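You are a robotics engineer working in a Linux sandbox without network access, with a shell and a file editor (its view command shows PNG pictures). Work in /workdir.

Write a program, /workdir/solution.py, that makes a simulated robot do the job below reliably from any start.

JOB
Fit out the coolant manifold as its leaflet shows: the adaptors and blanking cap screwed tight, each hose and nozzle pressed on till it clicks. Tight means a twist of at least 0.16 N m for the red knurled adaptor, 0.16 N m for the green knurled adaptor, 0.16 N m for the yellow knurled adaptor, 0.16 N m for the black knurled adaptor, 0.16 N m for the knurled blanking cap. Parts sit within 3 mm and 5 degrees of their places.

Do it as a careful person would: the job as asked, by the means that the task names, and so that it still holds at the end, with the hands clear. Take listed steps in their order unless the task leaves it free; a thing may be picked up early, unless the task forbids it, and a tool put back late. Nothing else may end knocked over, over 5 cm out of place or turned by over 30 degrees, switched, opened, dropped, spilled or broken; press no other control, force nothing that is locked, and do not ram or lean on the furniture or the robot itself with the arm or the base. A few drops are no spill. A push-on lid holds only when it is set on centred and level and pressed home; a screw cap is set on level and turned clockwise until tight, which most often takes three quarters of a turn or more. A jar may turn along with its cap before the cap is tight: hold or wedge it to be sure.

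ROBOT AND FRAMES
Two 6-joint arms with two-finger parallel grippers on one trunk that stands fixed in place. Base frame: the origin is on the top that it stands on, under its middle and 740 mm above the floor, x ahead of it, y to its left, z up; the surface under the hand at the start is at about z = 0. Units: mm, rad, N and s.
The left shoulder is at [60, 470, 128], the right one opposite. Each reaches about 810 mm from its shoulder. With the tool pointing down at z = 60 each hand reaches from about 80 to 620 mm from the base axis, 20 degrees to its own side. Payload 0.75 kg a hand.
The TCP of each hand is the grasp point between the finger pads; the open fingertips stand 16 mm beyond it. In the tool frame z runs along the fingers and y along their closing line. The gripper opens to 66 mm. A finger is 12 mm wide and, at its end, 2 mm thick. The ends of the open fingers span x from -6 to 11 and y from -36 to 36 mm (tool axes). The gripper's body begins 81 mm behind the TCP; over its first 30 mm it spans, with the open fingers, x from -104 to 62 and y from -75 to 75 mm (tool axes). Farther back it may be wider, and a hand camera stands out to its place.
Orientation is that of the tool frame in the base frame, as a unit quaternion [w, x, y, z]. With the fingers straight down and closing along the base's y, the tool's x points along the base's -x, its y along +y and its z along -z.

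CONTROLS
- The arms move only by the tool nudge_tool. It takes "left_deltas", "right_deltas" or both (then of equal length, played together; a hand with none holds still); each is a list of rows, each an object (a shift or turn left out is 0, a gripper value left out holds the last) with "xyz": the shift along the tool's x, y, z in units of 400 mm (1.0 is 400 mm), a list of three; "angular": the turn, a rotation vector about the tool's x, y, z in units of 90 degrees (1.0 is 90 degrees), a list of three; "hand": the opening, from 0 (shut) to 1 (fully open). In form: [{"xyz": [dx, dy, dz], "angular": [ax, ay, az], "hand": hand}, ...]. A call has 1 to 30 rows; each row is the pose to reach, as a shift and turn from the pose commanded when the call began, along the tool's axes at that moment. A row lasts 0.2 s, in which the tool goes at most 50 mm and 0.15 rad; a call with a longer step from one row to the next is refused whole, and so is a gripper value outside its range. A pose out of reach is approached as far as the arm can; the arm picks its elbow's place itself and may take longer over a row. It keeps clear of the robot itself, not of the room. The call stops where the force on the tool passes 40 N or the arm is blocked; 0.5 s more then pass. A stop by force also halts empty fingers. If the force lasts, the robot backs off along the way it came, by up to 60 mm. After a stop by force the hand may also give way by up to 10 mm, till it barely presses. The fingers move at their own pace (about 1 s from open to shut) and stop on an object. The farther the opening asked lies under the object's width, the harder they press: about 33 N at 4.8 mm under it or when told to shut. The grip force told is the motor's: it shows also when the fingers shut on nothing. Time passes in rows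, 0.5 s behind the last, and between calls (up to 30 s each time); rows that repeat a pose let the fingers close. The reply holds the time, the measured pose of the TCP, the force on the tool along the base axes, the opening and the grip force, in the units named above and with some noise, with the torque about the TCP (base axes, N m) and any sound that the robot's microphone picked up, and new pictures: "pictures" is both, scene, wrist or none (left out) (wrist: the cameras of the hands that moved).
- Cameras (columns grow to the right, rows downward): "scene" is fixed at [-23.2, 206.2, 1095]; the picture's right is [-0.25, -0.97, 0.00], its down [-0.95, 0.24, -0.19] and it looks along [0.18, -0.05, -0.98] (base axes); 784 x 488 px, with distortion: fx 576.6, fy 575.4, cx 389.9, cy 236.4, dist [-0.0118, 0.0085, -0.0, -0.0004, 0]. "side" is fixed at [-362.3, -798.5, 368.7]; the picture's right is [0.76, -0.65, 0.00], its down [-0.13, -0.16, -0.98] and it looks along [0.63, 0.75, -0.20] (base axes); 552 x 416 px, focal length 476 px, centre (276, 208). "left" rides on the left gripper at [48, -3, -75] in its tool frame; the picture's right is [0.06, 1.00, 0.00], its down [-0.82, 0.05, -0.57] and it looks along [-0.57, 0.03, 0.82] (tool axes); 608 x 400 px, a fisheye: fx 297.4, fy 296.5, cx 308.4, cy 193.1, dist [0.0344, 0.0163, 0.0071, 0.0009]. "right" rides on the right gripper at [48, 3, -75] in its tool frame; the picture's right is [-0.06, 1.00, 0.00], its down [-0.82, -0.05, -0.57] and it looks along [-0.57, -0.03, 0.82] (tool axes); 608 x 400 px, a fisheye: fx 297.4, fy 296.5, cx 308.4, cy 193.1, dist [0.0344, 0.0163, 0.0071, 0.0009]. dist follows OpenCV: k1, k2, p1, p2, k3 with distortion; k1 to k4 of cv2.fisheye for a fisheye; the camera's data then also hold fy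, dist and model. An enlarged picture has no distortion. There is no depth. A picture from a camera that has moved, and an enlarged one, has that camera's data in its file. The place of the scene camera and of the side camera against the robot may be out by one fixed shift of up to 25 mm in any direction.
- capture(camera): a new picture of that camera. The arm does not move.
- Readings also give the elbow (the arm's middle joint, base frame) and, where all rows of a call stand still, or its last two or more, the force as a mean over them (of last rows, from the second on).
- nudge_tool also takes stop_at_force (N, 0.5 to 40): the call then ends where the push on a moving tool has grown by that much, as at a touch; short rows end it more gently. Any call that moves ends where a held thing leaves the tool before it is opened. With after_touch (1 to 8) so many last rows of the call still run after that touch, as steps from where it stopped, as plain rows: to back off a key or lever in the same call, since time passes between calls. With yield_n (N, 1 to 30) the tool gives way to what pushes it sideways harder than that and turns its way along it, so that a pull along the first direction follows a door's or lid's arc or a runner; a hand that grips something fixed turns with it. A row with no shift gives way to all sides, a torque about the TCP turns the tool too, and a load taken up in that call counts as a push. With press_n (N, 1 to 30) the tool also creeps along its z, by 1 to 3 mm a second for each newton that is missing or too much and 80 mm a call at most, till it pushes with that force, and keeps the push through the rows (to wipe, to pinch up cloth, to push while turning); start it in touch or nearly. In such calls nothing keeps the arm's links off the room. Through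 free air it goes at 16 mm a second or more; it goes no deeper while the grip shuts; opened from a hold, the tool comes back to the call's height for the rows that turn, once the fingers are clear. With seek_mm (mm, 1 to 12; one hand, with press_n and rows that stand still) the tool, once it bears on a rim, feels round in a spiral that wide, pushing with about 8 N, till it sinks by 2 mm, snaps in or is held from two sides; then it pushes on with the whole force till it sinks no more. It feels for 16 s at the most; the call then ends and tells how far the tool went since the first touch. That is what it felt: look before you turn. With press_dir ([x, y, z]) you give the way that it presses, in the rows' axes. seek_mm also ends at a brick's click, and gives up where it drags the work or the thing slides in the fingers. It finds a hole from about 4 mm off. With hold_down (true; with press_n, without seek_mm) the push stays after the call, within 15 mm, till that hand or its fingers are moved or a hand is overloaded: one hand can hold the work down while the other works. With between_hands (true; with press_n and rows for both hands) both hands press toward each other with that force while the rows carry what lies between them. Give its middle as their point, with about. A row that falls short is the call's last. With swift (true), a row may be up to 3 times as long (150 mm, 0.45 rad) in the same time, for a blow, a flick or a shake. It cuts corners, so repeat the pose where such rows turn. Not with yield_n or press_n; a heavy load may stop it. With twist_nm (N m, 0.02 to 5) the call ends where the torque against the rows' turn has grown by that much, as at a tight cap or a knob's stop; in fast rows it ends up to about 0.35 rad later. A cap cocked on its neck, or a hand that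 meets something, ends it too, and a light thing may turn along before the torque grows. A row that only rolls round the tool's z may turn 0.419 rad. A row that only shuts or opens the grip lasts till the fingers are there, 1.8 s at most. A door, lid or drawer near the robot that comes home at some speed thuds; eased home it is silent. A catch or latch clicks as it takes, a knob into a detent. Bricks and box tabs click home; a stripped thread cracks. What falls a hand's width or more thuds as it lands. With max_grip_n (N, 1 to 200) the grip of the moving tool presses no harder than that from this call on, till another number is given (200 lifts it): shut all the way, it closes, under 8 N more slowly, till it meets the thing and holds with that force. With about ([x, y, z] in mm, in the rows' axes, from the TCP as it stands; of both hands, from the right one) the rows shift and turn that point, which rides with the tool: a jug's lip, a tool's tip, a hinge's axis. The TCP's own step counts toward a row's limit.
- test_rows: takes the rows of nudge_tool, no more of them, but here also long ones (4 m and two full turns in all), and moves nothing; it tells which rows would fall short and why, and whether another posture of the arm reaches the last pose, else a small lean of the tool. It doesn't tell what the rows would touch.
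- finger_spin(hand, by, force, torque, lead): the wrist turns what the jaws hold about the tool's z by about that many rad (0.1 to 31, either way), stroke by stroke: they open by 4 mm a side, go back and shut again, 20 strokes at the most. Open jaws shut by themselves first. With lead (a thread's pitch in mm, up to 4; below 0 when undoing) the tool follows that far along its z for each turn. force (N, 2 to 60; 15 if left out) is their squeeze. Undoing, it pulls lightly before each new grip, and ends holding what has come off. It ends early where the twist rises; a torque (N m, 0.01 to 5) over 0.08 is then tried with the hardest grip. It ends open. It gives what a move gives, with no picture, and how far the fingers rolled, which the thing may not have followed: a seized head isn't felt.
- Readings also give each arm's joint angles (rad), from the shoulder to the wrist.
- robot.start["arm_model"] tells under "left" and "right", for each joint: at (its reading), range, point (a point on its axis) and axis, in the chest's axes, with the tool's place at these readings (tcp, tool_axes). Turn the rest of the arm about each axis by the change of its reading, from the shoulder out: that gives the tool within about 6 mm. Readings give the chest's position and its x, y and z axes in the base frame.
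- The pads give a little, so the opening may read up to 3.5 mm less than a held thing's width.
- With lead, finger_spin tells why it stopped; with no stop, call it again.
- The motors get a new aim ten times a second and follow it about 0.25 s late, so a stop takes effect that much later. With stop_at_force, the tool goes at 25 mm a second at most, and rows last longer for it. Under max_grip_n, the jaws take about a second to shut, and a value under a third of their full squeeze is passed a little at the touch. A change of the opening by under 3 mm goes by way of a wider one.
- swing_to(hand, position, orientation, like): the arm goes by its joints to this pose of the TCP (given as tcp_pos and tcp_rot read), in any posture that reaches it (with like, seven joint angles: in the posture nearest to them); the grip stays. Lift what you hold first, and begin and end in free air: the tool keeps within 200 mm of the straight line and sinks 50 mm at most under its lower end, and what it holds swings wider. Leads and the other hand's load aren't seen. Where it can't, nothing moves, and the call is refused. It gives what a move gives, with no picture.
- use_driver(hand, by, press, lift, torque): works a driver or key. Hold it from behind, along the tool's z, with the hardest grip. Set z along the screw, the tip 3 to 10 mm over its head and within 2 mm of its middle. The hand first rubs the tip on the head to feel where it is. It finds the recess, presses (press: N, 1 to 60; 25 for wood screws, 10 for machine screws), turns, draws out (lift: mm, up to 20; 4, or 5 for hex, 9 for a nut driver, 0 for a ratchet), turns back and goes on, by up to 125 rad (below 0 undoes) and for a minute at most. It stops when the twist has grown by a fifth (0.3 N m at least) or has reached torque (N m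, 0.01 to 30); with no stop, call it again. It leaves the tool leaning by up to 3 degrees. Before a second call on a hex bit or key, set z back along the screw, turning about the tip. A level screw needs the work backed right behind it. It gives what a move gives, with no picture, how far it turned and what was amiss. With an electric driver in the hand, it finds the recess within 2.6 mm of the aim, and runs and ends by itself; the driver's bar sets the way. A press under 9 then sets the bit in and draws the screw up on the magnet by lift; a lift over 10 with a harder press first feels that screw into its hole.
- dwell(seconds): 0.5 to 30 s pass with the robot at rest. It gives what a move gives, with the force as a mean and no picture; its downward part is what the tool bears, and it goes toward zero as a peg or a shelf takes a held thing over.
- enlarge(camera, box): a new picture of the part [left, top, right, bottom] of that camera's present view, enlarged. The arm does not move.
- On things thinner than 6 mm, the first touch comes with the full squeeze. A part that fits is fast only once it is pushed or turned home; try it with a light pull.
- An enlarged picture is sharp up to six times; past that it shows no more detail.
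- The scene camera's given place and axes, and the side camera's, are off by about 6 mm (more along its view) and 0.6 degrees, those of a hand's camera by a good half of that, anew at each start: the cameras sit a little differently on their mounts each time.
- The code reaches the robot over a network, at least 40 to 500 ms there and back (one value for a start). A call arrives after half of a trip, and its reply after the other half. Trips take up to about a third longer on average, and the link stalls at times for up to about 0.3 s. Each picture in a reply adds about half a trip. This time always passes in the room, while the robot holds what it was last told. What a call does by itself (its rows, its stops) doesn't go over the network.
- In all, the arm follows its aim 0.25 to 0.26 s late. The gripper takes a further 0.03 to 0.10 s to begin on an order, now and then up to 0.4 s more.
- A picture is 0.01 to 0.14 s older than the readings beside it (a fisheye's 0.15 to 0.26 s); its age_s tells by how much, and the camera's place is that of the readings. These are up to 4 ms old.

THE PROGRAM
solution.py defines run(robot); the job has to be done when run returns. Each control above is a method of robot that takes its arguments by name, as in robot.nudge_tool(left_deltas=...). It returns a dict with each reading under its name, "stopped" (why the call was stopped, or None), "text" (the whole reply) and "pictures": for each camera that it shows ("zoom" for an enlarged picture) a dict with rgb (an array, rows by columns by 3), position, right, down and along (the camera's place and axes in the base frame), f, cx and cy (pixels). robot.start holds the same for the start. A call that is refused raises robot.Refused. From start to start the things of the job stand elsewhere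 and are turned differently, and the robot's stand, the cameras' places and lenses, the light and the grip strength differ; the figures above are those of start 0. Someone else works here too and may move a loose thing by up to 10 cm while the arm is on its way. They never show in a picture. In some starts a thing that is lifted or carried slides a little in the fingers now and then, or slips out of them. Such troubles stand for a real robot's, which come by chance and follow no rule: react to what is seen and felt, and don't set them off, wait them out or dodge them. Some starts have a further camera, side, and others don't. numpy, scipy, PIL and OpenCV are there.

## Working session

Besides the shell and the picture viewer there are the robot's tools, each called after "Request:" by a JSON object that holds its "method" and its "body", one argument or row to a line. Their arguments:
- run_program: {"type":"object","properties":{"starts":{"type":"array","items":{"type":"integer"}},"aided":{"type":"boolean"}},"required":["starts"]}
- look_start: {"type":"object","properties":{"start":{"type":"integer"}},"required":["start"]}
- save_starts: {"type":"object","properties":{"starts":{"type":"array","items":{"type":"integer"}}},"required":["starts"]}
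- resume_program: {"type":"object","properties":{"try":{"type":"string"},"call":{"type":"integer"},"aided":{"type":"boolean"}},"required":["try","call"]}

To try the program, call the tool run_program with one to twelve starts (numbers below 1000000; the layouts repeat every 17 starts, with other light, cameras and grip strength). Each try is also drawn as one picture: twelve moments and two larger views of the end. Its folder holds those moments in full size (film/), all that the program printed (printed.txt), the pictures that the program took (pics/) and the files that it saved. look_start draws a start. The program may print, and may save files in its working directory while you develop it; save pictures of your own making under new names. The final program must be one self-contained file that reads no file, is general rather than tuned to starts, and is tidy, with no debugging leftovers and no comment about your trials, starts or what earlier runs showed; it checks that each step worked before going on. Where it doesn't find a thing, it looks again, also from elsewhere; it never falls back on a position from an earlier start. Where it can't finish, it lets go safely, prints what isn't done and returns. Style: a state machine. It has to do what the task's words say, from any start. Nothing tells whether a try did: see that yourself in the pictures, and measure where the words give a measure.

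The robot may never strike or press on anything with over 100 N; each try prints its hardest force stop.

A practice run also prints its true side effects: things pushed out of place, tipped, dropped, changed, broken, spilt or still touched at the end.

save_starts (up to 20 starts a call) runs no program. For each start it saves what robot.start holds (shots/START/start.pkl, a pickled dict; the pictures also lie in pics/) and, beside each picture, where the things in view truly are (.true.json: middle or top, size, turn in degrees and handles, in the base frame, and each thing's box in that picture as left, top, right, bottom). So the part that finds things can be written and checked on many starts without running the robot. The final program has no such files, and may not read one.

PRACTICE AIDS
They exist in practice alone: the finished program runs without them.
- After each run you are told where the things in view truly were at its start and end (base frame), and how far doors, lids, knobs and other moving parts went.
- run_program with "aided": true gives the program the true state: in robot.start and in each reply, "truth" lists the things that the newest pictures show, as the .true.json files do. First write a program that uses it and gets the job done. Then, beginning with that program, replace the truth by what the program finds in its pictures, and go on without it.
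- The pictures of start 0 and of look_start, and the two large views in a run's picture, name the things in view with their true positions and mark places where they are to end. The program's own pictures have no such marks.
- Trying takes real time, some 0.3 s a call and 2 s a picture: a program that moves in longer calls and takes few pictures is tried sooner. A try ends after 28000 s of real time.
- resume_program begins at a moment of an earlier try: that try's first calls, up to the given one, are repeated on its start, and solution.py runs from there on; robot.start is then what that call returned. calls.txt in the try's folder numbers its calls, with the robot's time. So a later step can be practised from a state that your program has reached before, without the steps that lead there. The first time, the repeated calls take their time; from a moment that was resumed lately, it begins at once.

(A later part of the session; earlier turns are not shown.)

```bash
cd /workdir; cat src/70_job.py
```

```text
# ---------------------------------------------------------------- the job

# Views of the bench for each hand's camera: x, y, z, yaw and pitch in degrees.
TOURS = {
    "left": [(230, 330, 190, 0, 0), (360, 300, 190, -30, 10), (300, 170, 190, -90, 0),
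             (230, 90, 180, 0, 5), (380, 110, 170, -170, 0), (170, 170, 190, -110, 0)],
    "right": [(200, -250, 240, 0, 0), (330, -170, 210, 10, 10), (280, -130, 190, 90, 0),
              (230, -50, 180, 0, 5), (370, -110, 170, 170, 0), (170, -150, 190, 110, 0), (250, -390, 270, 0, 0)],
}
IN_FINGERS = spread((0.7, 0.3, 0.6), (0.7, 1, 0))
STROKE = 5.2
SNUG_TWIST, TIGHT_TWIST, FULL_TWIST = 0.15, 0.19, 0.32  # as read, in N m: the wrist's friction is in them
MISS_SHIFTS = [(0, 0), (0, 0), (2.2, 0), (-2.2, 0), (0, 2.2), (0, -2.2), (4, 0), (-4, 0)]
MOST_TRIES, MOST_SEARCHES, MOST_STROKES, MOST_TROUBLES = 10, 4, 12, 40

State = enum.Enum("State", "SURVEY CHOOSE REPRESS APPROACH PINCH GRASP CARRY SET_DOWN SEAT SNAP SCREW VERIFY "
                           "RECOVER FINISH DONE")


def support(picture, part):
    """How much of a part's outline should be in a picture, and the share of this that is there."""
    seen = Sighting(picture, part.shape, part.pose, part)
    return (len(seen.points) / seen.whole * min(seen.scale, 1), seen.support()) if seen else (0.0, 0.0)


def slipped(part, local, picture):
    """The pose in the tool that fits a picture best, of those that a part can slide and swing to between the pads."""
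    tool, best, best_fit = picture.pose @ picture.camera.local.inverse(), local, 0.0
    down = -tool.R[2] * (X + Z)
    for slide, swing in grid(np.arange(-4, 17, 2), np.arange(-78, 79, 3) * DEG):
        pose = Pose(CONTACT, turn(Y * swing)) @ local.shifted(down * slide - CONTACT)
        seen = Sighting(picture, part.shape, tool @ pose, part)
        if seen and (fit := seen.find_edges(2.5)[1].mean() - 0.15 * abs(swing) - 0.006 * abs(slide)) > best_fit:
            best, best_fit = pose, fit
    return best


class Job:
    """The state machine; each state is the method of its name, which returns the next state."""

    def __init__(self, robot):
        self.link = Link(robot)
        self.bench = Bench(self.link)
        self.arm = self.part = self.pick = self.put = None
        self.parked, self.troubles, self.troubles_in_hand = set(), 0, 0
        self.clicks_before, self.last_column, self.suspects, self.unclicked = 0, 0, None, 0

    def run(self):
        state = State.SURVEY
        while state is not State.DONE:
            try:
                state = getattr(self, state.name.lower())()
            except (Trouble, ValueError) as trouble:
                print(f"{state.name.lower()}, {self.part.name if self.part else 'no part'}: {trouble}")
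                self.troubles += 1
                state = (State.DONE if state is State.FINISH else
                         State.RECOVER if self.troubles < MOST_TROUBLES else State.FINISH)
        for part in self.bench.parts.values():
            if part.status != "fitted":
                print(f"Not done: the {part.name} is {part.status}, not fitted.")
        if self.unclicked + max(self.open_joints, 0):
            print("Not done: a hose or a nozzle is in its place, but wasn't heard to click on for good.")

    # ---- what the states share

    @property
    def load(self):
        return self.part if self.part and self.part.status == "held" else None

    @property
    def clicked_on(self):
        return [part for part in self.bench.parts_that_are("fitted") if part.level]

    @property
    def open_joints(self):
        """How many of the hoses and nozzles in place have popped off their carriers again."""
        return len(self.clicked_on) - self.link.clicks + self.link.pops

    def shoot(self, camera):
        return self.link.call("capture", camera=camera)["pictures"][camera]

    def route(self, arm, goal):
        load = self.load.local.apply(self.load.shape.skin) if self.load and arm is self.arm else NO_LOAD
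        return Planner(self.bench).route(arm, arm.joints.reading, goal, arm.opening, load)

    def park(self, arm):
        if arm in self.parked:
            return
        rest, start = arm.reach(tool_down(vec(270, 450 * arm.side, 300), 0)), arm.joints.reading
        blind = [arm.raised(start, max(300 - arm.tool.pose.p[2], 0)), rest]
        arm.travel(self.bench.manifold and self.route(arm, rest) or blind)
        self.parked.add(arm)

    def go(self, arm, tool):
        """Bring one hand to a pose through free air, with the other one parked."""
        for other in self.bench.arms:
            if other is not arm:
                self.park(other)
        self.arm, goal = arm, arm.reach(tool)
        route = self.route(arm, goal)
        if route is None:
            self.park(arm)
            route = self.route(arm, goal)
        if route is None:
            raise Trouble("there is no clear way")
        self.parked.discard(arm)
        arm.travel(route)

    def look(self):
        picture = self.arm.picture(self.shoot(self.arm.name))
        self.bench.absorb(picture)
        return picture

    def look_at_load(self):
        """Find the part in the fingers, where it may have slid or swung."""
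        arm, part = self.arm, self.part
        if arm.opening < 6:
            raise Trouble("it has left the fingers")
        slide = np.r_[arm.tool.pose.R[2] * (X + Z), 0, 0, 0]
        swing = 1.5 * DEG * np.r_[np.cross(Y, part.local.p - CONTACT), Y]
        for doubt in (1, 5):
            before = part.local
            self.bench.estimate.loosen(part.block, doubt * np.array([slide, swing]))
            self.bench.estimate.loosen(part.block, doubt * spread(0.1, (0.3, 0.3, 0)))
            picture = self.look()
            if support(picture, part)[1] > 0.45:
                return
            part.place(slipped(part, before, picture), IN_FINGERS, arm.tool)
        raise Trouble("it can't be made out in the fingers")

    def check_hold(self):
        self.look_at_load()
        if angle(self.part.local.axis, self.put.local.axis) > 15 * DEG:
            raise Trouble("it has swung in the fingers")

    def scene_shots(self):
        """The scene camera's picture, and enlargements that cover the work area."""
        shot = self.shoot("scene")
        corners = Lens(shot).project(camera_pose(shot).local(grid((30, 600), (-480, 450), [0])))
        size = np.array(shot["rgb"].shape[1::-1])
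        tile = size * 3 // 8
        low = np.clip(corners.min(0), 0, size - tile)
        high = np.clip(corners.max(0) - tile, low, size - tile)
        counts = np.ceil((high - low) / (tile - 6)).astype(int) + 1
        origins = grid(*map(np.linspace, low, high, counts)).astype(int)
        boxes = np.hstack([origins, origins + tile]).tolist()
        return [shot] + [self.link.call("enlarge", camera="scene", box=box)["pictures"]["zoom"] for box in boxes]

    def tour(self, arm, views, extra_yaw=0.0):
        """Pictures by one hand's camera; a view that is in the way is taken from higher up."""
        pictures = []
        self.arm = arm
        arm.grip(FULL_OPENING)
        for *place, yaw, pitch in views:
            planner = Planner(self.bench)
            for rise in (0, 50, 100):
                tool = tool_down(vec(*place) + Z * rise, yaw * DEG + extra_yaw, pitch * DEG)
                reading = arm.solve(tool, 0.05)
                if reading is not None and planner.clearance(arm, reading, FULL_OPENING)[0] > 22:
                    self.go(arm, tool)
                    pictures.append(self.look())
                    break
        return pictures

    def close_ups(self, point):
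        """Pictures of a place from three sides."""
        arm = self.bench.nearest_arm(point)
        outward = point - arm.joints.shoulder
        yaws = np.arctan2(outward[1], outward[0]) + vec(-100, 0, 100) * DEG
        return self.tour(arm, [(*(point - 45 * heading(yaw) + Z * 85), yaw / DEG, 0) for yaw in yaws])

    def release(self, rise):
        """Let go of the part and draw the hand up off it."""
        self.arm.grip(loose_opening(self.part))
        self.arm.lift(max(rise, self.bench.top(self.part) + 34 - self.arm.tool.pose.p[2]))

    # ---- the states

    def survey(self):
        """Look over the whole bench, calibrate on what is seen, and find every part that isn't fitted."""
        bench = self.bench
        for arm in bench.arms:
            self.park(arm)
        top = bench.scene_picture(self.scene_shots())
        if not bench.manifold:
            bench.find_fixtures([top])
            bench.absorb(top)
            bench.find_parts([top], (RED, GREEN, ORANGE))
        bench.absorb(top)
        extra_yaw = 0.6 * max((part.searches % 3 for part in bench.parts_that_are("lost")), default=0)
        pictures = [top]
        for arm in bench.arms:
            pictures += self.tour(arm, TOURS[arm.name], extra_yaw * arm.side)
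        bench.refit(pictures)
        bench.find_fixtures(pictures)
        for part in bench.parts_that_are("loose", "lost"):
            part.status, part.doubted = "lost", False
        for part in self.clicked_on:
            views, share = backing(sightings(part, part.pose, pictures))
            if views > 0.6 and share < 0.3 or not bench.is_due(part):
                part.status = "lost"
        doubtful = [match.part for match in bench.find_parts(pictures) if match.doubtful]
        bench.refit(pictures)
        if doubtful:
            pictures += [picture for part in doubtful for picture in self.close_ups(part.middle)]
            for part in doubtful:
                part.status, part.doubted = "lost", True
            bench.find_parts(pictures)
            bench.refit(pictures)
        bench.reverse_cap(pictures)
        for part in bench.parts_that_are("lost"):
            part.searches += 1
        return State.CHOOSE

    def choose(self):
        """Take the leaflet's steps in order, the lowest part first, and clear away what is in the way."""
        bench, planner = self.bench, Planner(self.bench)
        self.part, self.troubles_in_hand = None, 0
        if any(part.searches < MOST_SEARCHES for part in bench.parts_that_are("lost")):
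            return State.SURVEY
        if self.open_joints > 0 and self.suspects != []:
            return State.REPRESS
        self.unclicked += max(self.open_joints, 0)
        self.link.pops -= self.open_joints
        self.suspects = None
        movable = [part for part in bench.parts_that_are("loose", "seated") if part.tries < MOST_TRIES]
        due = [part for part in movable if bench.is_due(part)]
        if not due:
            return State.FINISH
        part = min(due, key=lambda part: (part.level, part.tries // 4, bench.seat_pose(part).p[2] // 8,
                                          part.shape.height * (part.level == 1), planner.fitter(part).name))
        if part.status == "seated":
            part.tries += 1
            self.part, self.pick = part, planner.regrip(part) if part.level else None
            self.put = self.pick
            return State.APPROACH if self.pick else State.CHOOSE if part.level else State.SCREW
        others = sorted((other for other in movable if other is not part and other.status == "loose"),
                        key=lambda other: np.linalg.norm(other.middle - part.middle))
        early = [other for other in others if other.tries < 2 and planner.gets_hemmed_in(other)]
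        in_the_way = planner.in_the_way(part) if part.level == 0 else []
        neighbours = [other for other in others if other.tries < 2 and np.linalg.norm(other.middle - part.middle) < 90]
        for candidate in early + ([other for other in others if other in in_the_way] if in_the_way
                                  else [part] + neighbours):
            self.pick, self.put = planner.plan(candidate, aside=candidate is not part)
            if self.pick:
                self.part = candidate
                candidate.tries += 1
                return State.APPROACH
        part.tries += 1
        self.pick, self.put = (None, None) if in_the_way else planner.pinch(part)
        if not self.pick:
            return State.CHOOSE
        self.part = part
        return State.APPROACH

    def repress(self):
        """Something has popped off: press the parts of the stack last worked on, and then those next to it."""
        if self.suspects is None:
            near = sorted((part for part in self.clicked_on if abs(part.column - self.last_column) <= 1),
                          key=lambda part: (part.column != self.last_column, -part.level))
            own_hose = [part for part in near if part.column == self.last_column and part.level == 1]
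            self.suspects = own_hose * 2 * (self.open_joints == 1) + near + own_hose * 3
        part = self.suspects.pop(0)
        self.pick = self.put = Planner(self.bench).regrip(part) if part.status == "fitted" else None
        if not self.pick:
            return State.CHOOSE
        self.part = part
        return State.APPROACH

    def approach(self):
        """Come down over the part, looking on the way whether everything is still where it was."""
        arm, part, pick = self.pick.arm, self.part, self.pick
        self.go(arm, pick.start)
        arm.grip(pick.opening)
        for near in (False, True):
            tool = tool_for(pick.tool, pick.local, part.pose)
            arm.settle(arm.above(tool, 18) if near else tool.shifted(Z * pick.rise), 1.5)
            self.bench.estimate.loosen(part.block, spread((1, 1, 0), 0))
            picture = self.look()
            for other in [part] + [other for other in self.bench.parts_that_are("loose") if other.alarms < 2]:
                visible, share = support(picture, other)
                if visible > 0.2 and share < 0.3 if other is part else visible > 0.7 and share < 0.25:
                    other.alarms += 1
                    raise Trouble(f"the {other.name} isn't where it was")
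            if part.shape.foot_rings and self.bench.reverse_cap([picture]):
                return State.CHOOSE
        return State.GRASP if pick.hold else State.PINCH

    def pinch(self):
        """Take a hemmed-in part any way round to an open place, to be let go there and looked for anew."""
        arm, part, pick = self.arm, self.part, self.pick
        arm.lower(tool_for(pick.tool, pick.local, part.pose))
        arm.grip(0)
        part.place(arm.tool.pose.inverse() @ part.pose, IN_FINGERS, arm.tool)
        part.status = "held"
        arm.lift(pick.rise)
        if arm.opening < 6:
            raise Trouble("the fingers slid off it")
        self.go(arm, self.put.start)
        return State.RECOVER

    def grasp(self):
        arm, part, pick = self.arm, self.part, self.pick
        tool = tool_for(pick.tool, pick.local, part.pose)
        if all(arm.lower(tool) > 3 for _ in range(2)):
            raise Trouble("the fingers met something")
        arm.settle(tool, 0.7)
        arm.grip(0)
        if not pick.hold.width - 6 < arm.opening < 2 * part.shape.radius + 3:
            raise Trouble("the fingers didn't close on it")
        self.clicks_before = self.link.clicks
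        if part.status != "loose":
            return State.SNAP
        local = arm.tool.pose.inverse() @ part.pose
        lean = np.arctan2(local.axis[0], local.axis[2])
        part.place(Pose(local.p * (X + Z), turn(Y * lean)), IN_FINGERS, arm.tool)
        part.status, part.turned, part.searches = "held", 0.0, 0
        arm.lift(pick.rise)
        self.look_at_load()
        return State.CARRY

    def carry(self):
        """Take the part to its carrier if this grip allows that, else to an open place or back where it was."""
        arm, part, planner = self.arm, self.part, Planner(self.bench)
        self.put = (self.troubles_in_hand == 0 and self.put.onto_carrier and planner.fit(arm, part, part.local)
                    or planner.set_down(arm, part, part.local) or (self.pick if self.put.onto_carrier else self.put))
        self.go(arm, self.put.start)
        self.check_hold()
        return State.SEAT if self.put.onto_carrier else State.SET_DOWN

    def set_down(self):
        arm, part, put = self.arm, self.part, self.put
        tool = tool_for(put.tool, part.local, put.target)
        arm.settle(arm.above(tool, 14), 4)
        arm.lower(tool.shifted(-Z * 6), unsteered=np.inf)
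        foot = part.pose.p * (X + Y)
        upright = Pose(foot + Z * self.bench.floor(foot))
        self.bench.set_down(part, upright if angle(part.pose.axis, Z) < 45 * DEG else part.pose, 4)
        self.release(put.rise)
        if support(self.look(), part)[1] < 0.4:
            raise Trouble("it didn't stay where it was set down")
        return State.CHOOSE

    def seat(self):
        """Lower the part over its carrier; if it stays up on the rim, lift it, look again and aim beside."""
        arm, part, put = self.arm, self.part, self.put

        def tool(height, shift=(0, 0)):
            seat = Pose(self.bench.seat_pose(part).p)
            sideways = np.cross(Z, put.tool.R[:, 1]) * shift[0] + put.tool.R[:, 1] * shift[1]
            return tool_for(put.tool, part.local, seat).shifted(Z * height + sideways)

        def lower(shift):
            return arm.lower(tool(-4, shift), part.local.p, unsteered=part.overlap + 4) - 4

        self.last_column = part.column
        arm.settle(tool(put.rise), 3)
        for shift in MISS_SHIFTS:
            arm.settle(arm.above(tool(0), part.overlap + 14), 2)
            self.check_hold()
            arm.settle(arm.above(tool(0, shift), part.overlap + 12), 0.6, part.local.p)
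            if lower(shift) < 0.6 * part.overlap or self.link.clicks > self.clicks_before:
                break
            low = arm.tool.pose.p[2]
            arm.lift(27)
            if part.level == 0 and arm.tool.pose.p[2] < low + 13:  # the thread holds it already
                lower(shift)
                break
        else:
            raise Trouble("it won't go over its carrier")
        if part.level:
            return State.SNAP
        self.bench.set_on(part)
        self.release(put.rise)
        return State.VERIFY

    def snap(self):
        """Press the part down till it clicks."""
        arm, part = self.arm, self.part
        for force in (8, 12, 17):
            if self.link.clicks == self.clicks_before:
                arm.nudge([{}] * 10, press_n=force, press_dir=(arm.tool.pose.R.T @ -Z).tolist())
        if self.load and self.link.clicks == self.clicks_before:
            arm.lift(45)
            raise Trouble("it didn't click on")
        arm.relax()
        self.bench.fit_on(part)
        self.release(self.put.rise)
        return State.VERIFY

    def screw(self):
        """Run the part down its thread in quick strokes, and tighten it in slow ones."""
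        part, arm = self.part, Planner(self.bench).fitter(self.part)
        port = self.bench.carrier(part)

        def tool(height):
            pose = tool_down(port.pose.apply(Z * (PORT.height - part.overlap + height)), 0)
            roll = arm.joints.inverse(pose)[5] - arm.joints.offsets[5]
            return pose @ Pose(np.zeros(3), turn(Z * (-STROKE / 2 - roll)))

        self.go(arm, tool(68))
        arm.grip(loose_opening(part) + 4)
        arm.settle(tool(68), 1.5)
        self.look()
        snug, twists = False, []
        for _ in range(MOST_STROKES):
            arm.settle(tool(18 - THREAD_LENGTH * min(part.turned / THREAD_TURN, 1)), 0.9)
            arm.grip(0)
            if not 20 < arm.opening < 29:
                raise Trouble("the fingers didn't close on it")
            before, free_turn = arm.joints.reading[5], THREAD_TURN - 0.6 - part.turned
            try:
                if snug or free_turn < 0.5:
                    twists.append(self.tighten())
                    snug = twists[-1] > SNUG_TWIST
                else:
                    snug = self.run_down(min(free_turn, STROKE))
            finally:
                part.turned += arm.joints.reading[5] - before
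            if twists and max(twists) > TIGHT_TWIST + 0.1 / len(twists) and part.turned > 0.85 * THREAD_TURN:
                self.bench.fit_on(part)
                self.release(48)
                return State.VERIFY
            arm.grip(loose_opening(part))
            arm.roll(before - arm.joints.reading[5])
        raise Trouble("it doesn't get tight")

    def run_down(self, by):
        """One quick stroke, the first with a light push; True if the twist stopped it."""
        push = {"press_n": 3} if self.part.turned < 1 else {}
        stopped = self.arm.roll(by, twist_nm=SNUG_TWIST, **push)["stopped"]
        if stopped and "torque" not in stopped:
            raise Trouble(stopped)
        if stopped or push:
            self.arm.relax()
        return bool(stopped)

    def tighten(self):
        """One stroke in small steps, as a stop on torque would spring back; returns the twist that it reached."""
        arm, twists, held = self.arm, np.zeros(1), 0.0
        start = arm.tool.pose.p
        while (held < FULL_TWIST and (twists > SNUG_TWIST).sum() < 7 and arm.joints.reading[5] < STROKE / 2
               and np.linalg.norm(arm.tool.pose.p - start) < 5):
            twists = np.append(twists, arm.twist(0.1 if twists.max() > SNUG_TWIST else 0.2))
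            held = np.sort(twists)[-2]
        return held

    def verify(self):
        """See the part stand on its carrier, with the hand off it."""
        part = self.part
        visible, share = support(self.look(), part)
        if visible > 0.2 and share < 0.35:
            part.status = "lost"
            raise Trouble("it isn't on its carrier")
        return State.SCREW if part.status == "seated" else State.CHOOSE

    def recover(self):
        """Set a held part down; otherwise free the hand and look over the bench again."""
        arm, part = self.arm, self.part
        if arm and arm not in self.parked:
            if self.load and arm.opening > 6 and self.pick.hold and self.troubles_in_hand < 3:
                self.troubles_in_hand += 1
                arm.lift(20)
                return State.CARRY
            self.let_go()
            arm.lift(70)
        if part and part.status != "fitted":
            part.place(part.pose, spread(3, 2))
            part.status = "lost"
        self.part = None
        return State.SURVEY

    def let_go(self):
        """Open the fingers, after lowering what they hold onto whatever is beneath it."""
        arm = self.arm
        if self.load and arm.opening > 6:
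            arm.lower(arm.tool.pose.shifted(-Z * (self.load.pose.apply(self.load.shape.skin)[:, 2].min() + 3)))
        if self.load or arm.opening < 34:
            arm.grip(np.clip(arm.opening + 12, 40, FULL_OPENING))

    def finish(self):
        if self.arm and self.arm not in self.parked:
            self.let_go()
            self.arm.lift(40)
        for arm in self.bench.arms:
            self.park(arm)
        return State.DONE


def run(robot):
    Job(robot).run()
```

```bash
cd /workdir; cat src/60_plan.py; cat src/40_arm.py
```

```text
# ---------------------------------------------------------------- planning

SPINS = [Pose(np.zeros(3), turn(Z * k * 15 * DEG)) for k in range(24)]
DETOUR_COST = 3.0
CAMERA_LEAN = -29 * DEG
NO_LOAD = np.zeros((0, 3))


class Hold:
    """A way for a part to sit between the fingers: gripped at a height, its axis leaning against the tool's."""

    def __init__(self, part, height, lean, cost):
        self.local = Pose(CONTACT, turn(Y * (np.pi + lean))) @ Pose(-Z * height)
        self.width, self.cost = 2 * part.shape.radius_at(height), cost
        self.firm = self.width > 19


def holds(part):
    """Collars are gripped for choice, else an adaptor's ball; a tall part had better not point at the camera."""
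    slant, blinding = angle(part.pose.axis, Z), 2 * ramp(part.shape.height, 55, 95)
    if part.level == 1:
        heights = [(10, 0), (7 + HOSE_LINK, 0.25), (7 + 2 * HOSE_LINK, 0.5)][:int(part.shape.height / 26)]
    else:
        heights = [(10, 0), (12.5, 0.25), (15, 0.8)] + [(27, 1)] * ("adaptor" in part.name)
        heights += [(6.5, 0.3)] * int(slant > 130 * DEG)
    return [Hold(part, height, lean, cost + blinding * ramp(abs(lean - CAMERA_LEAN), 25 * DEG, 5 * DEG))
            for height, cost in heights
            for lean in np.arange(-165, 181, 15) * DEG if abs(abs(lean) - slant) < 65 * DEG]


def loose_opening(part):
    return 2 * part.shape.radius + 12


class Move:
    """A tool pose that is reached from straight above, with the part's pose in the tool and on the bench."""

    def __init__(self, arm, local, target, opening, cost=0.0):
        self.arm, self.local, self.target, self.opening = arm, local, target, opening
        self.tool, self.rise, self.hold, self.onto_carrier = target @ local.inverse(), 48.0, None, False
        self.slant = np.arccos(np.clip(-self.tool.axis[2], -1, 1))
        self.cost = cost + 1.5 * (self.slant / (45 * DEG)) ** 1.5

    @property
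    def start(self):
        return self.tool.shifted(Z * self.rise)


class Planner:
    """Chooses grips, places and routes that keep clear of everything on the bench as it now stands."""
    HORIZON = 25.0

    def __init__(self, bench, to_come=()):
        self.bench, self.solids = bench, [(thing, thing.pose) for thing in bench.solids() + list(to_come)]
        skins = [pose.apply(thing.shape.skin) for thing, pose in self.solids]
        self.low, self.high = (np.array([extreme(skin, 0) for skin in skins]) for extreme in (np.min, np.max))

    def gaps(self, centres, radii, ignore=()):
        """Each sphere's distance from the nearest solid, up to the horizon."""
        gaps, pad = np.full(len(centres), self.HORIZON), (radii + self.HORIZON)[:, None]
        low, high = centres - pad, centres + pad
        for k in np.flatnonzero((self.low < high.max(0)).all(1) & (self.high > low.min(0)).all(1)):
            thing, pose = self.solids[k]
            near = ((low < self.high[k]) & (high > self.low[k])).all(1)
            if thing not in ignore and near.any():
                gaps[near] = np.minimum(gaps[near], thing.shape.distance(pose.local(centres[near])) - radii[near])
        return gaps

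    def tightness(self, move, ignore):
        """What little room and a stretched arm add to a move's cost; None if it can't be made."""
        arm, tool = move.arm, move.tool
        centres, radii = hand_spheres(move.opening)
        centres, radii = tool.apply(centres), radii + 4 * (radii > 0)
        headroom = (centres[:, 2] - radii).min()
        if move.slant > 80 * DEG or headroom < 1:
            return None
        readings = [arm.solve(pose, 0.12) for pose in (tool, move.start)]
        if any(reading is None for reading in readings) or abs(readings[0] - readings[1]).max() > 1:
            return None
        clearance = self.gaps(centres, radii, ignore).min()
        if clearance > 1:
            lifts = np.arange(9, move.rise, 9)
            links, link_radii = arm.joints.link_spheres(readings[0] + arm.joints.offsets)
            clearance = min(clearance, self.gaps(np.vstack([centres + Z * z for z in lifts] + [links]),
                                                 np.r_[np.tile(radii, len(lifts)), link_radii], ignore).min())
        if clearance <= 1:
            return None
        return (max(7 / clearance - 0.5, 0) + max(0.6 / headroom - 0.15, 0)
                + 0.5 * ramp(readings[1][2], 0.9, 0.5) + 0.03 * abs(readings[0][5]))

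    def ranked(self, moves, ignore=(), limit=np.inf):
        """The moves that can be made, the cheapest first; each is checked only when its turn could come."""
        queue = sorted((move.cost, k, False, move) for k, move in enumerate(moves))
        while queue and queue[0][0] < limit:
            _, k, checked, move = heapq.heappop(queue)
            if checked:
                yield move
            elif (tightness := self.tightness(move, ignore)) is not None:
                move.cost += tightness
                heapq.heappush(queue, (move.cost, k, True, move))

    def best(self, moves, part, limit=np.inf):
        """The cheapest of these moves with the part in the hand."""
        return next(self.ranked(moves, [part], limit), None)

    def picks(self, part, limit=np.inf):
        """The ways to take a part, the best first, each arm and hold once."""
        pose, top, moves, seen = axis_frame(part.pose.p, part.pose.axis), self.bench.top(part), [], set()
        for arm, hold, spin in itertools.product(self.bench.arms, holds(part), SPINS):
            widths = [2 * part.shape.radius] + [hold.width] * (not hold.firm)
            for width, room in itertools.product(widths, (20, 10)):
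                move = Move(arm, hold.local, pose @ spin, width + room, hold.cost)
                move.rise, move.hold = max(50, top + 34 - move.tool.p[2]), hold
                moves.append(move)
        for move in self.ranked(moves, limit=limit):
            if (move.arm, move.hold) not in seen:
                seen.add((move.arm, move.hold))
                yield move

    def regrip(self, part):
        """The best grip on a part that sits on its carrier, with the shut fingers clear of the rest of the stack."""
        centres, radii = hand_spheres(2 * part.shape.r[0] - 3)
        return next((move for move in self.picks(part)
                     if self.gaps(move.tool.apply(centres), radii, [part]).min() > 2), None)

    def fit(self, arm, part, local, limit=np.inf):
        """Onto the carrier; a hand that leans far can't be steered finely."""
        seat, steep = self.bench.seat_pose(part), 10 * ramp(angle(local.axis, -Z), 50 * DEG, 60 * DEG)
        move = self.best((Move(arm, local, seat @ spin, loose_opening(part), steep) for spin in SPINS), part, limit)
        if move:
            move.onto_carrier = True
        return move

    def fitter(self, part):
        """The arm nearest to a part's port."""
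        return self.bench.nearest_arm(self.bench.ports[part.column].pose.p)

    @functools.lru_cache(8)
    def free_spots(self, arm, part):
        """Open places on the bench for a part, the best for this arm and the part's fitter first."""
        spots = grid(np.arange(140, 500, 15), np.arange(-300, 330, 15), [8])
        room = self.gaps(spots, np.full(len(spots), 45.0), [part]) + 45
        from_manifold = MANIFOLD.distance(self.bench.manifold.pose.local(spots))
        cost = 60 / np.maximum(room, 1) + 9 * (room < 28) + 9 * (from_manifold < 60)
        cost += np.linalg.norm(spots - part.pose.p, axis=1) / 600
        for user, weight in ((arm, 1), (self.fitter(part), 3)):
            stretch = np.linalg.norm((spots - user.joints.shoulder)[:, :2], axis=1)
            cost += weight * (ramp(stretch, 540, 620) + ramp(stretch, 270, 200))
        chosen = []
        while len(chosen) < 6 and cost.min() < 9:
            chosen.append((spots[cost.argmin()] * (X + Y), 0.5 * cost.min()))
            cost[np.linalg.norm(spots - spots[cost.argmin()], axis=1) < 40] = 9
        return chosen

    @functools.lru_cache(8)
    def resting_places(self, arm, part):
        """Poses on the bench with their costs: upright, so nearly upright that the part rights itself, or toppled."""
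        shape, places = part.shape, []
        slants = [(0, 0)] + [(12, 0.5), (24, 1.5)] * (part.level != 1) + [(shape.lying, None)]
        slants += [(180, None)] * int(angle(part.pose.axis, Z) > 150 * DEG and shape.r[-1] > 6)
        for (spot, spot_cost), spin, (slant, cost) in itertools.product(self.free_spots(arm, part), SPINS[::2], slants):
            axes = spin.R @ turn(Y * slant * DEG)
            pose = Pose(spot - axes[:, 2] * (X + Y) * shape.height / 2 + Z * shape.depth(axes[:, 2]), axes)
            cost = self.toppled_cost(part, pose) if cost is None else cost
            if cost < np.inf:
                places += [(each, cost + spot_cost) for each in [pose, pose @ SPINS[12]][:1 + (slant > 0)]]
        return places

    def toppled_cost(self, part, pose):
        """What it would cost to take a part that lies so in a hold that can stand it up, or at least lay it down."""
        if self.gaps(pose.apply(part.shape.skin), np.zeros(len(part.shape.skin)), [part]).min() < 12:
            return np.inf
        leans = {135: 20} if pose.axis[2] < -0.9 else {60: 3, 75: 4.25} if part.level == 2 else {45: 1.75}
        next_holds = [Hold(part, 10, sign * lean * DEG, cost) for lean, cost in leans.items() for sign in (-1, 1)]
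        move = self.best((Move(self.fitter(part), hold.local, pose @ spin, loose_opening(part), hold.cost)
                          for hold in next_holds for spin in SPINS[::12]), part)
        return DETOUR_COST + part.tries + move.cost if move else np.inf

    def set_down(self, arm, part, local, limit=np.inf):
        return self.best((Move(arm, local, pose, loose_opening(part), cost)
                          for pose, cost in self.resting_places(arm, part)), part, limit)

    def plan(self, part, aside=False):
        """The best grip for taking a part to its place or, by a detour or to put it aside, to the bench."""
        best, best_cost = (None, None), np.inf
        for onward, detour in ((self.fit, 0), (self.set_down, DETOUR_COST))[aside:]:
            for pick in self.picks(part, best_cost - detour):
                limit = best_cost - detour - pick.cost
                if limit <= 0:
                    break
                move = (pick.hold.firm or detour) and onward(pick.arm, part, pick.local, limit)
                if move and self.route(pick.arm, pick.arm.reach(pick.start), pick.arm.reach(move.start),
                                       pick.opening, pick.local.apply(part.shape.skin)):
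                    best, best_cost = (pick, move), pick.cost + move.cost + detour
        return best

    def pinches(self, part):
        """Grips from all sides on a part's bulk, also shallow ones and ones from end to end."""
        bulk, steps = part.pose.apply(Z * part.shape.bulk), np.arange(-40, 41)
        for yaw in np.arange(24) * 15 * DEG:
            across = heading(yaw + np.pi / 2)
            chord = steps[part.shape.distance(part.pose.local(bulk + np.outer(steps, across))) < 1]
            askew = abs(np.sin(2 * angle(across, part.pose.axis)))
            for pitch, short, room in itertools.product(np.arange(-45, 46, 15) * DEG, (0, 2, 4), (18, 9)):
                tool = tool_down(bulk + across * chord.mean(), yaw, pitch) @ Pose(-CONTACT - Z * short)
                if np.ptp(chord) + room < FULL_OPENING:
                    for arm in self.bench.arms:
                        yield Move(arm, tool.inverse() @ part.pose, part.pose, np.ptp(chord) + room, askew + short / 3)

    def pinch(self, part):
        """For a part that lies where no proper hold fits: a pinch, and an open place to shift it to."""
        lying = part.pose.shifted(-part.middle * (X + Y) - Z * self.bench.floor(part.middle))
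        for pick in itertools.islice(self.ranked(self.pinches(part)), 8):
            put = self.best((Move(pick.arm, pick.local, Pose(spot) @ spin @ lying, pick.opening, cost)
                             for spot, cost in self.free_spots(pick.arm, part) for spin in SPINS[::2]), part)
            if put:
                return pick, put
        return None, None

    def gets_hemmed_in(self, part):
        """Whether a part beside the manifold will be much harder to take by the time that its turn comes."""
        bench = self.bench
        if MANIFOLD.distance(bench.manifold.pose.local(part.middle)) > 50:
            return False
        to_come = [bench.as_fitted(other) for other in bench.parts.values()
                   if other.status != "fitted" and other.level <= part.level and other is not part]
        now = next(self.picks(part, 6), None)
        return bool(now) and not any(Planner(bench, to_come).picks(part, max(now.cost + 0.3, 1.3)))

    def in_the_way(self, part):
        """The loose parts that the hand would strike as it screws this part on."""
        centres, radii = hand_spheres(loose_opening(part))
        tool = self.bench.seat_pose(part) @ tool_down(Z * 15, 0)
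        sweep = np.vstack([(tool @ spin).apply(centres) for spin in SPINS])
        return [other for other in self.bench.parts_that_are("loose") if other is not part and
                (other.shape.distance(other.pose.local(sweep)) - np.tile(radii, len(SPINS))).min() < 6]

    def clearance(self, arm, reading, opening, load=NO_LOAD):
        """How near the arm, with the points of a load in its tool frame, is to anything; and where the tool is."""
        tool = arm.joints.forward(reading + arm.joints.offsets)
        hand, hand_radii = hand_spheres(round(opening))
        links, link_radii = arm.joints.link_spheres(reading + arm.joints.offsets)
        centres = np.vstack([tool.apply(hand), links, tool.apply(load)])
        radii = np.r_[hand_radii, link_radii, np.zeros(len(load))]
        return min(self.gaps(centres, radii).min(), (centres[:, 2] - radii).min()), tool.p

    def route(self, arm, start, goal, opening, load):
        """Postures that lead to the goal, as low as they can pass over things; None if there are none."""
        ends = [self.clearance(arm, reading, opening, load) for reading in (start, goal)]

        def clear(a, b):
            for reading in arm.joints.between(a, b, 14, 0.1):
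                clearance, p = self.clearance(arm, reading, opening, load)
                if clearance < min([margin] + [c - 3 + widening * np.linalg.norm(p - end) for c, end in ends]):
                    return False
            return True

        rises = (0, 30, 65, 110, 170, 240)
        for margin, widening in ((22, 0.2), (15, 0.06), (10, 0.02)):
            ups = [q for q in (arm.raised(start, rise) for rise in rises) if clear(start, q)]
            downs = [q for q in (arm.raised(goal, rise) for rise in rises) if clear(q, goal)]
            for i, j in sorted(itertools.product(range(len(ups)), range(len(downs))), key=sum):
                if clear(ups[i], downs[j]):
                    corners = [q for q in (ups[i], downs[j]) if q is not start and q is not goal] + [goal]
< truncated lines 265-275 >
...er trails by this much more only if the hand is held up
SHOULDER, FINE_JOINTS = 1, vec(0, 1, 0, 1, 1, 0)
FULL_OPENING = 66.0
CONTACT = vec(1.5, 0, 10)  # where the pads bear on a part, in the tool frame

# A finger's cross-sections along the tool's z: its extent in x, and in y beyond half the opening.
FINGER_Z = vec(-81, -50, -15, 0, 16)
FINGER_X = vec(-32, -27, -12, -7, -1.5), vec(34, 30, 16, 12, 7.6)
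FINGER_Y = vec(8, 5.6, 2.5, 1.2, 0), vec(38, 32, 16, 9, 2)


def finger_section(z):
    return [np.interp(z, FINGER_Z, side) for side in FINGER_X + FINGER_Y]


def inside_fingers(points, opening):
    x, y, z = points[..., 0], abs(points[..., 1]) - opening / 2, points[..., 2]
    back, front, inner, outer = finger_section(z)
    return (z < 18.5) & (x > back - 2) & (x < front + 2) & (y > inner - 1.5) & (y < outer + 2)


@functools.lru_cache(64)
def hand_spheres(opening):
    """The fingers as bare points and the gripper's body and cameras as spheres, in the tool frame."""
    rows = []
    for z in (16, 11, 6, 0, -7, -15, -23, -32, -41, -50, -65):
        back, front, inner, outer = finger_section(z)
        rows += [(x, side * (opening / 2 + y), z, 0) for side in (-1, 1) for y in (inner, outer)
                 for x in np.linspace(back, front, 3 if z > -20 else 5)]
    rows += [(x, y, -94, 14) for x in (-20, 0, 20) for y in np.linspace(-62, 62, 7)]
    rows += [(50, y, z, 15) for y in (-12, 12) for z in (-79, -100)]
    rows += [(x, y, z, 17) for x in (-88, -65, -42) for y in (-12, 12) for z in (-110, -135)]
    rows += [(0, 0, z, 42) for z in (-125, -160, -200)]
    rows = np.array(rows, float)
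    return rows[:, :3], rows[:, 3]


class Joints:
    """An arm's kinematics; as a frame, the tool's pose from the joint readings and their unknown offsets."""

    def __init__(self, estimate, shoulder):
        self.estimate, self.shoulder, self.reading = estimate, shoulder, None
        self.block = estimate.reserve(vec(1.5, 1.5, 1.5, 2.5, 2.5, 2.5) * DEG)

    @property
    def offsets(self):
        return self.estimate.x[self.block]

    @property
    def pose(self):
        return self.forward(self.reading + self.offsets)

    def chain(self, q):
        """The six joint axes, a point on each, and the tool's pose."""
        waist = turn(Z * q[0])
        elbow = self.shoulder + waist @ turn(Y * (q[1] + ELBOW_BEND))[:, 2] * UPPER_ARM
        forearm = waist @ turn(Y * (q[1] + q[2]))
        wrist = elbow + forearm[:, 2] * FOREARM
        hand = forearm @ turn(Z * q[3]) @ turn(Y * q[4])
        axes = np.array([Z, waist[:, 1], waist[:, 1], forearm[:, 2], hand[:, 1], hand[:, 2]])
        points = np.array([self.shoulder, self.shoulder, elbow, wrist, wrist, wrist])
        return axes, points, Pose(wrist + hand[:, 2] * HAND_LENGTH, hand @ turn(Z * q[5]))

    def forward(self, q):
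        return self.chain(q)[2]

    def inverse(self, pose):
        """Joint angles for a pose; out of reach, those of the stretched arm."""
        w = pose.p - pose.axis * HAND_LENGTH - self.shoulder
        waist = np.arctan2(w[1], w[0])
        elbow = np.arccos(np.clip((w @ w - UPPER_ARM ** 2 - FOREARM ** 2) / (2 * UPPER_ARM * FOREARM), -1, 1))
        lift = (np.arctan2(np.hypot(w[0], w[1]), w[2])
                - np.arctan2(FOREARM * np.sin(elbow), UPPER_ARM + FOREARM * np.cos(elbow)))
        m = (turn(Z * waist) @ turn(Y * (lift + elbow))).T @ pose.R
        return vec(waist, lift - ELBOW_BEND, elbow + ELBOW_BEND, np.arctan2(m[1, 2], m[0, 2]),
                   np.arccos(np.clip(m[2, 2], -1, 1)), np.arctan2(m[2, 1], -m[2, 0]))

    def jacobian(self):
        axes, points, _ = self.chain(self.reading + self.offsets)
        jacobian = np.zeros((6, len(self.estimate.x)))
        jacobian[:, self.block] = np.vstack([np.cross(points, axes).T, axes.T])
        return jacobian

    def link_spheres(self, q):
        _, points, _ = self.chain(q)
        steps = np.linspace(0, 1, 7)[:, None]
        centres = np.vstack([points[k] + steps * (points[k + 1] - points[k]) for k in (1, 2)])
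        return centres[4:], np.repeat([55.0, 40.0], len(steps))[4:]

    def between(self, start, end, shift, swing):
        """Evenly spaced angles after start and up to end, the tool moving by no more than these steps."""
        poses = [self.forward(q) for q in np.linspace(start, end, 9)]
        pace = max(max(np.linalg.norm(b.p - a.p) / shift, np.linalg.norm(rotvec(a.R.T @ b.R)) / swing)
                   for a, b in zip(poses, poses[1:]))
        return list(np.linspace(start, end, int(max(8 * pace, abs(end - start).max() / swing)) + 2)[1:])


class Trouble(Exception):
    """A step did not go as planned."""


class Link:
    """The robot's controls, with an ear for parts that click home or pop off again."""

    def __init__(self, robot):
        self.robot, self.start, self.clicks, self.pops = robot, robot.start, 0, 0

    def call(self, control, **arguments):
        try:
            reply = getattr(self.robot, control)(**arguments)
        except self.robot.Refused as refusal:
            raise Trouble(str(refusal)) from refusal
        for line in reply["text"].splitlines():
            if line.startswith("heard"):
                self.clicks += line.count("snap")
                self.pops += line.count("pop")
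        return reply


class Arm:
    """One arm: what it reads, what it was last told, and the frames that ride on it."""
    FLEX = spread(0.7, 0.15)

    def __init__(self, link, estimate, name):
        self.link, self.estimate, self.name = link, estimate, name
        self.side = 1 if name == "left" else -1
        self.joints = Joints(estimate, vec(60, 470 * self.side, 128.2))
        self.read(link.start)
        self.tool = Frame(estimate, Pose(np.zeros(3)), self.FLEX, self.joints)
        mount = self.joints.pose.inverse() @ camera_pose(link.start["pictures"][name])
        self.mount = Pose(vec(48, -3 * self.side, -75), mount.R)
        self.camera = Frame(estimate, self.mount, spread(4, 0.35), self.tool)
        self.fingers = Thing(estimate, OpenFingers, Pose(np.zeros(3)), spread(0.3, 0.1), self.tool)
        self.last_seen = self.aim = self.joints.reading
        self.trail = np.zeros(6)

    def read(self, reply):
        """The joint angles, refined so that they give the finer position reading."""
        reading = np.delete(reply[self.name + "_joint angles"], 2) * vec(-self.side, 1, 1, -self.side, 1, -self.side)
        axes, points, pose = self.joints.chain(reading)
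        motion = np.cross(axes, pose.p - points).T
        self.joints.reading = reading + np.linalg.pinv(motion) @ (reply[self.name + "_tcp_pos"] - pose.p)
        self.opening = reply[self.name + "_opening"]

    def picture(self, shot):
        self.joints.reading = self.joints.inverse(camera_pose(shot) @ self.mount.inverse())
        return Picture(shot, self.camera, self)

    def recall(self, picture):
        """Take up the posture of a picture; the farther from the last, the less is known of the flex."""
        self.joints.reading = picture.reading
        change = np.linalg.norm(picture.reading - self.last_seen)
        self.estimate.fade(self.tool.block, 0.95 * np.exp(-change / 0.4), self.FLEX)
        self.last_seen = picture.reading

    def spheres(self):
        centres, radii = self.joints.link_spheres(self.joints.reading + self.joints.offsets)
        hand, hand_radii = hand_spheres(self.opening)
        return self, np.vstack([centres, self.tool.pose.apply(hand)]), np.r_[radii, hand_radii + 12]

    def solve(self, tool, margin=0.0):
        """The readings at which the tool truly has this pose, or None if the arm can't take it."""
        reading = self.joints.inverse(tool @ self.tool.local.inverse()) - self.joints.offsets
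        return reading if (reading > JOINT_LOW + margin).all() and (reading < JOINT_HIGH - margin).all() else None

    def reach(self, tool):
        reading = self.solve(tool)
        if reading is None:
            raise Trouble("a pose is out of reach")
        return reading

    def raised(self, reading, rise):
        """A posture with the hand higher, and drawn in if the arm is too short for that."""
        pose = self.joints.forward(reading).shifted(Z * rise)
        wrist = pose.p - pose.axis * HAND_LENGTH - self.joints.shoulder
        room = np.sqrt(max(595 ** 2 - wrist[2] ** 2, 1)) / np.linalg.norm(wrist[:2])
        pose = pose.shifted(wrist * (X + Y) * min(room - 1, 0))
        higher = reading + wrap(self.joints.inverse(pose) - reading)
        return np.clip(higher, JOINT_LOW, JOINT_HIGH) if rise else reading

    def fine_step(self, reading, point, shift):
        """The change of angles that shifts a point of the tool with the waist and the elbow left at rest."""
        axes, points, pose = self.joints.chain(reading + self.joints.offsets)
        motion = np.cross(axes, pose.apply(point) - points).T * FINE_JOINTS
        change = np.linalg.solve(motion.T @ motion + 25 ** 2 * np.eye(6), motion.T @ shift)
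        change[5] = -(change @ axes) @ axes[5]
        return change

    def above(self, tool, height):
        """The pose over this one from which fine steps lead down to it."""
        reading = self.reach(tool)
        reading = reading + self.fine_step(reading, CONTACT, Z * height)
        return self.joints.forward(reading + self.joints.offsets) @ self.tool.local

    def nudge(self, rows, **options):
        reply = self.link.call("nudge_tool", **{self.name + "_deltas": rows}, **options)
        self.read(reply)
        if reply["stopped"] or "press_n" in options:
            self.aim, self.trail = self.joints.reading, np.clip(-SAG, -PLAY, PLAY)
        if reply["stopped"] and not options:
            raise Trouble(reply["stopped"])
        return reply

    def send(self, aims):
        for first in range(0, len(aims), 24):
            base, some = self.joints.forward(self.aim).inverse(), aims[first:first + 24]
            self.aim = some[-1]
            self.nudge([{"xyz": (step.p / 400).tolist(), "angular": (rotvec(step.R) / (np.pi / 2)).tolist()}
                        for step in (base @ self.joints.forward(aim) for aim in some)])

    def follow(self, readings):
        """Move through these readings, taking up a joint's play wherever it turns round."""
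        last, aims = self.joints.reading, []
        self.aim = last + SAG + self.trail
        for reading in readings:
            self.trail = self.trail + (np.sign(reading - last) * PLAY - self.trail) * ramp(abs(reading - last), 0, 0.005)
            aims.append(reading + SAG + self.trail)
            last = reading
        self.send(aims)
        self.trail = np.clip(aims[-1] - SAG - self.joints.reading, -PLAY, PLAY)

    def ease(self, change):
        """Change the joints' aims by a little; returns how far the joints went."""
        before = self.joints.reading
        self.send([self.aim + change])
        self.trail = np.clip(self.trail + change - (self.joints.reading - before), -PLAY, PLAY)
        return self.joints.reading - before

    def travel(self, postures):
        readings = [self.joints.reading]
        for posture in postures:
            readings += self.joints.between(readings[-1], posture, 32, 0.1) + [posture]
        self.follow(readings[1:])

    def settle(self, tool, tolerance, point=CONTACT):
        """Bring a point of the tool over its place: roughly with the whole arm, then finely with the wrist."""
        for attempt in range(7):
            now = self.tool.pose
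            error = tool.apply(point) - now.apply(point)
            sideways = np.linalg.norm(error[:2])
            if attempt < 3 and (sideways > 4 or abs(error[2]) > 5 or angle(now.axis, tool.axis) > 2 * DEG):
                self.glide(tool)
            elif sideways > tolerance:
                self.ease(np.clip(self.fine_step(self.joints.reading, point, error * (X + Y)), -0.04, 0.04))

    def glide(self, tool):
        """Go to a pose near by, slowly and in a straight line."""
        start = self.tool.pose
        twist = np.r_[tool.p - start.p, rotvec(tool.R @ start.R.T)]
        count = int(max(np.linalg.norm(twist[:3]) / 7, np.linalg.norm(twist[3:]) / 0.04)) + 1
        readings = [self.solve(start.moved(twist * k / count)) for k in range(1, count)]
        readings = [self.joints.reading] + [q for q in readings if q is not None] + [self.reach(tool)]
        self.follow([q for a, b in zip(readings, readings[1:]) for q in self.joints.between(a, b, 20, 0.08)])

    def lift(self, rise):
        """Go straight up, as far as the arm can."""
        start, reading = self.tool.pose, self.joints.reading
        readings = [self.solve(start.shifted(Z * z)) for z in np.r_[2, 5, 10:rise:10, rise]]
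        readings = list(itertools.takewhile(lambda q: q is not None and abs(q - reading).max() < 1.5, readings))
        if readings:
            self.follow(readings + readings[-1:])

    def lower(self, tool, point=CONTACT, unsteered=0.0):
        """Creep down to a pose until the hand is there or is held up; returns the height that is left."""
        goal, lag, under_way = tool.apply(point), 0.0, False
        error = goal - self.tool.pose.apply(point)
        while error[2] < -1 and lag < STALL + 3 * PLAY[SHOULDER] * (not under_way):
            shift = 0.7 * error * (X + Y) * (-error[2] > unsteered) + Z * np.clip(error[2] / 4, -5, -2.2)
            change = np.clip(self.fine_step(self.joints.reading, point, shift), -0.04, 0.04)
            lag += change[SHOULDER]
            change[SHOULDER] += 0.7 * (PLAY - self.trail)[SHOULDER] * (not under_way)
            went = self.ease(change)[SHOULDER]
            last, error = error, goal - self.tool.pose.apply(point)
            lever = np.linalg.norm((goal - self.joints.shoulder)[:2])
            if under_way:
                lag = max(lag - (error[2] - last[2]) / lever, 0)
            elif went > 0.003:
                lag, under_way = 0.0, True
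        if error[2] < -1:
            self.relax()
        return -error[2]

    def relax(self):
        """Take off a downward push, by less than would turn it into a pull."""
        self.ease(-STALL * np.eye(6)[SHOULDER])

    def grip(self, opening):
        self.nudge([{"hand": opening / FULL_OPENING}] * 2)

    def roll(self, by, **options):
        """Turn the hand about its own axis, clockwise as seen from behind."""
        steps = np.linspace(0, by, int(abs(by) / 0.35) + 2)[1:]
        self.aim = self.aim + vec(0, 0, 0, 0, 0, by)
        return self.nudge([{"angular": [0, 0, step / (np.pi / 2)]} for step in steps], **options)

    def twist(self, by):
        """Turn the hand on by a little and hold it there; returns the torque against it."""
        self.aim = self.aim + vec(0, 0, 0, 0, 0, by)
        reply = self.nudge([{"angular": [0, 0, by / (np.pi / 2)]}] * 4)
        return -self.joints.forward(self.joints.reading).axis @ reply[self.name + "_ft_torque"]
```

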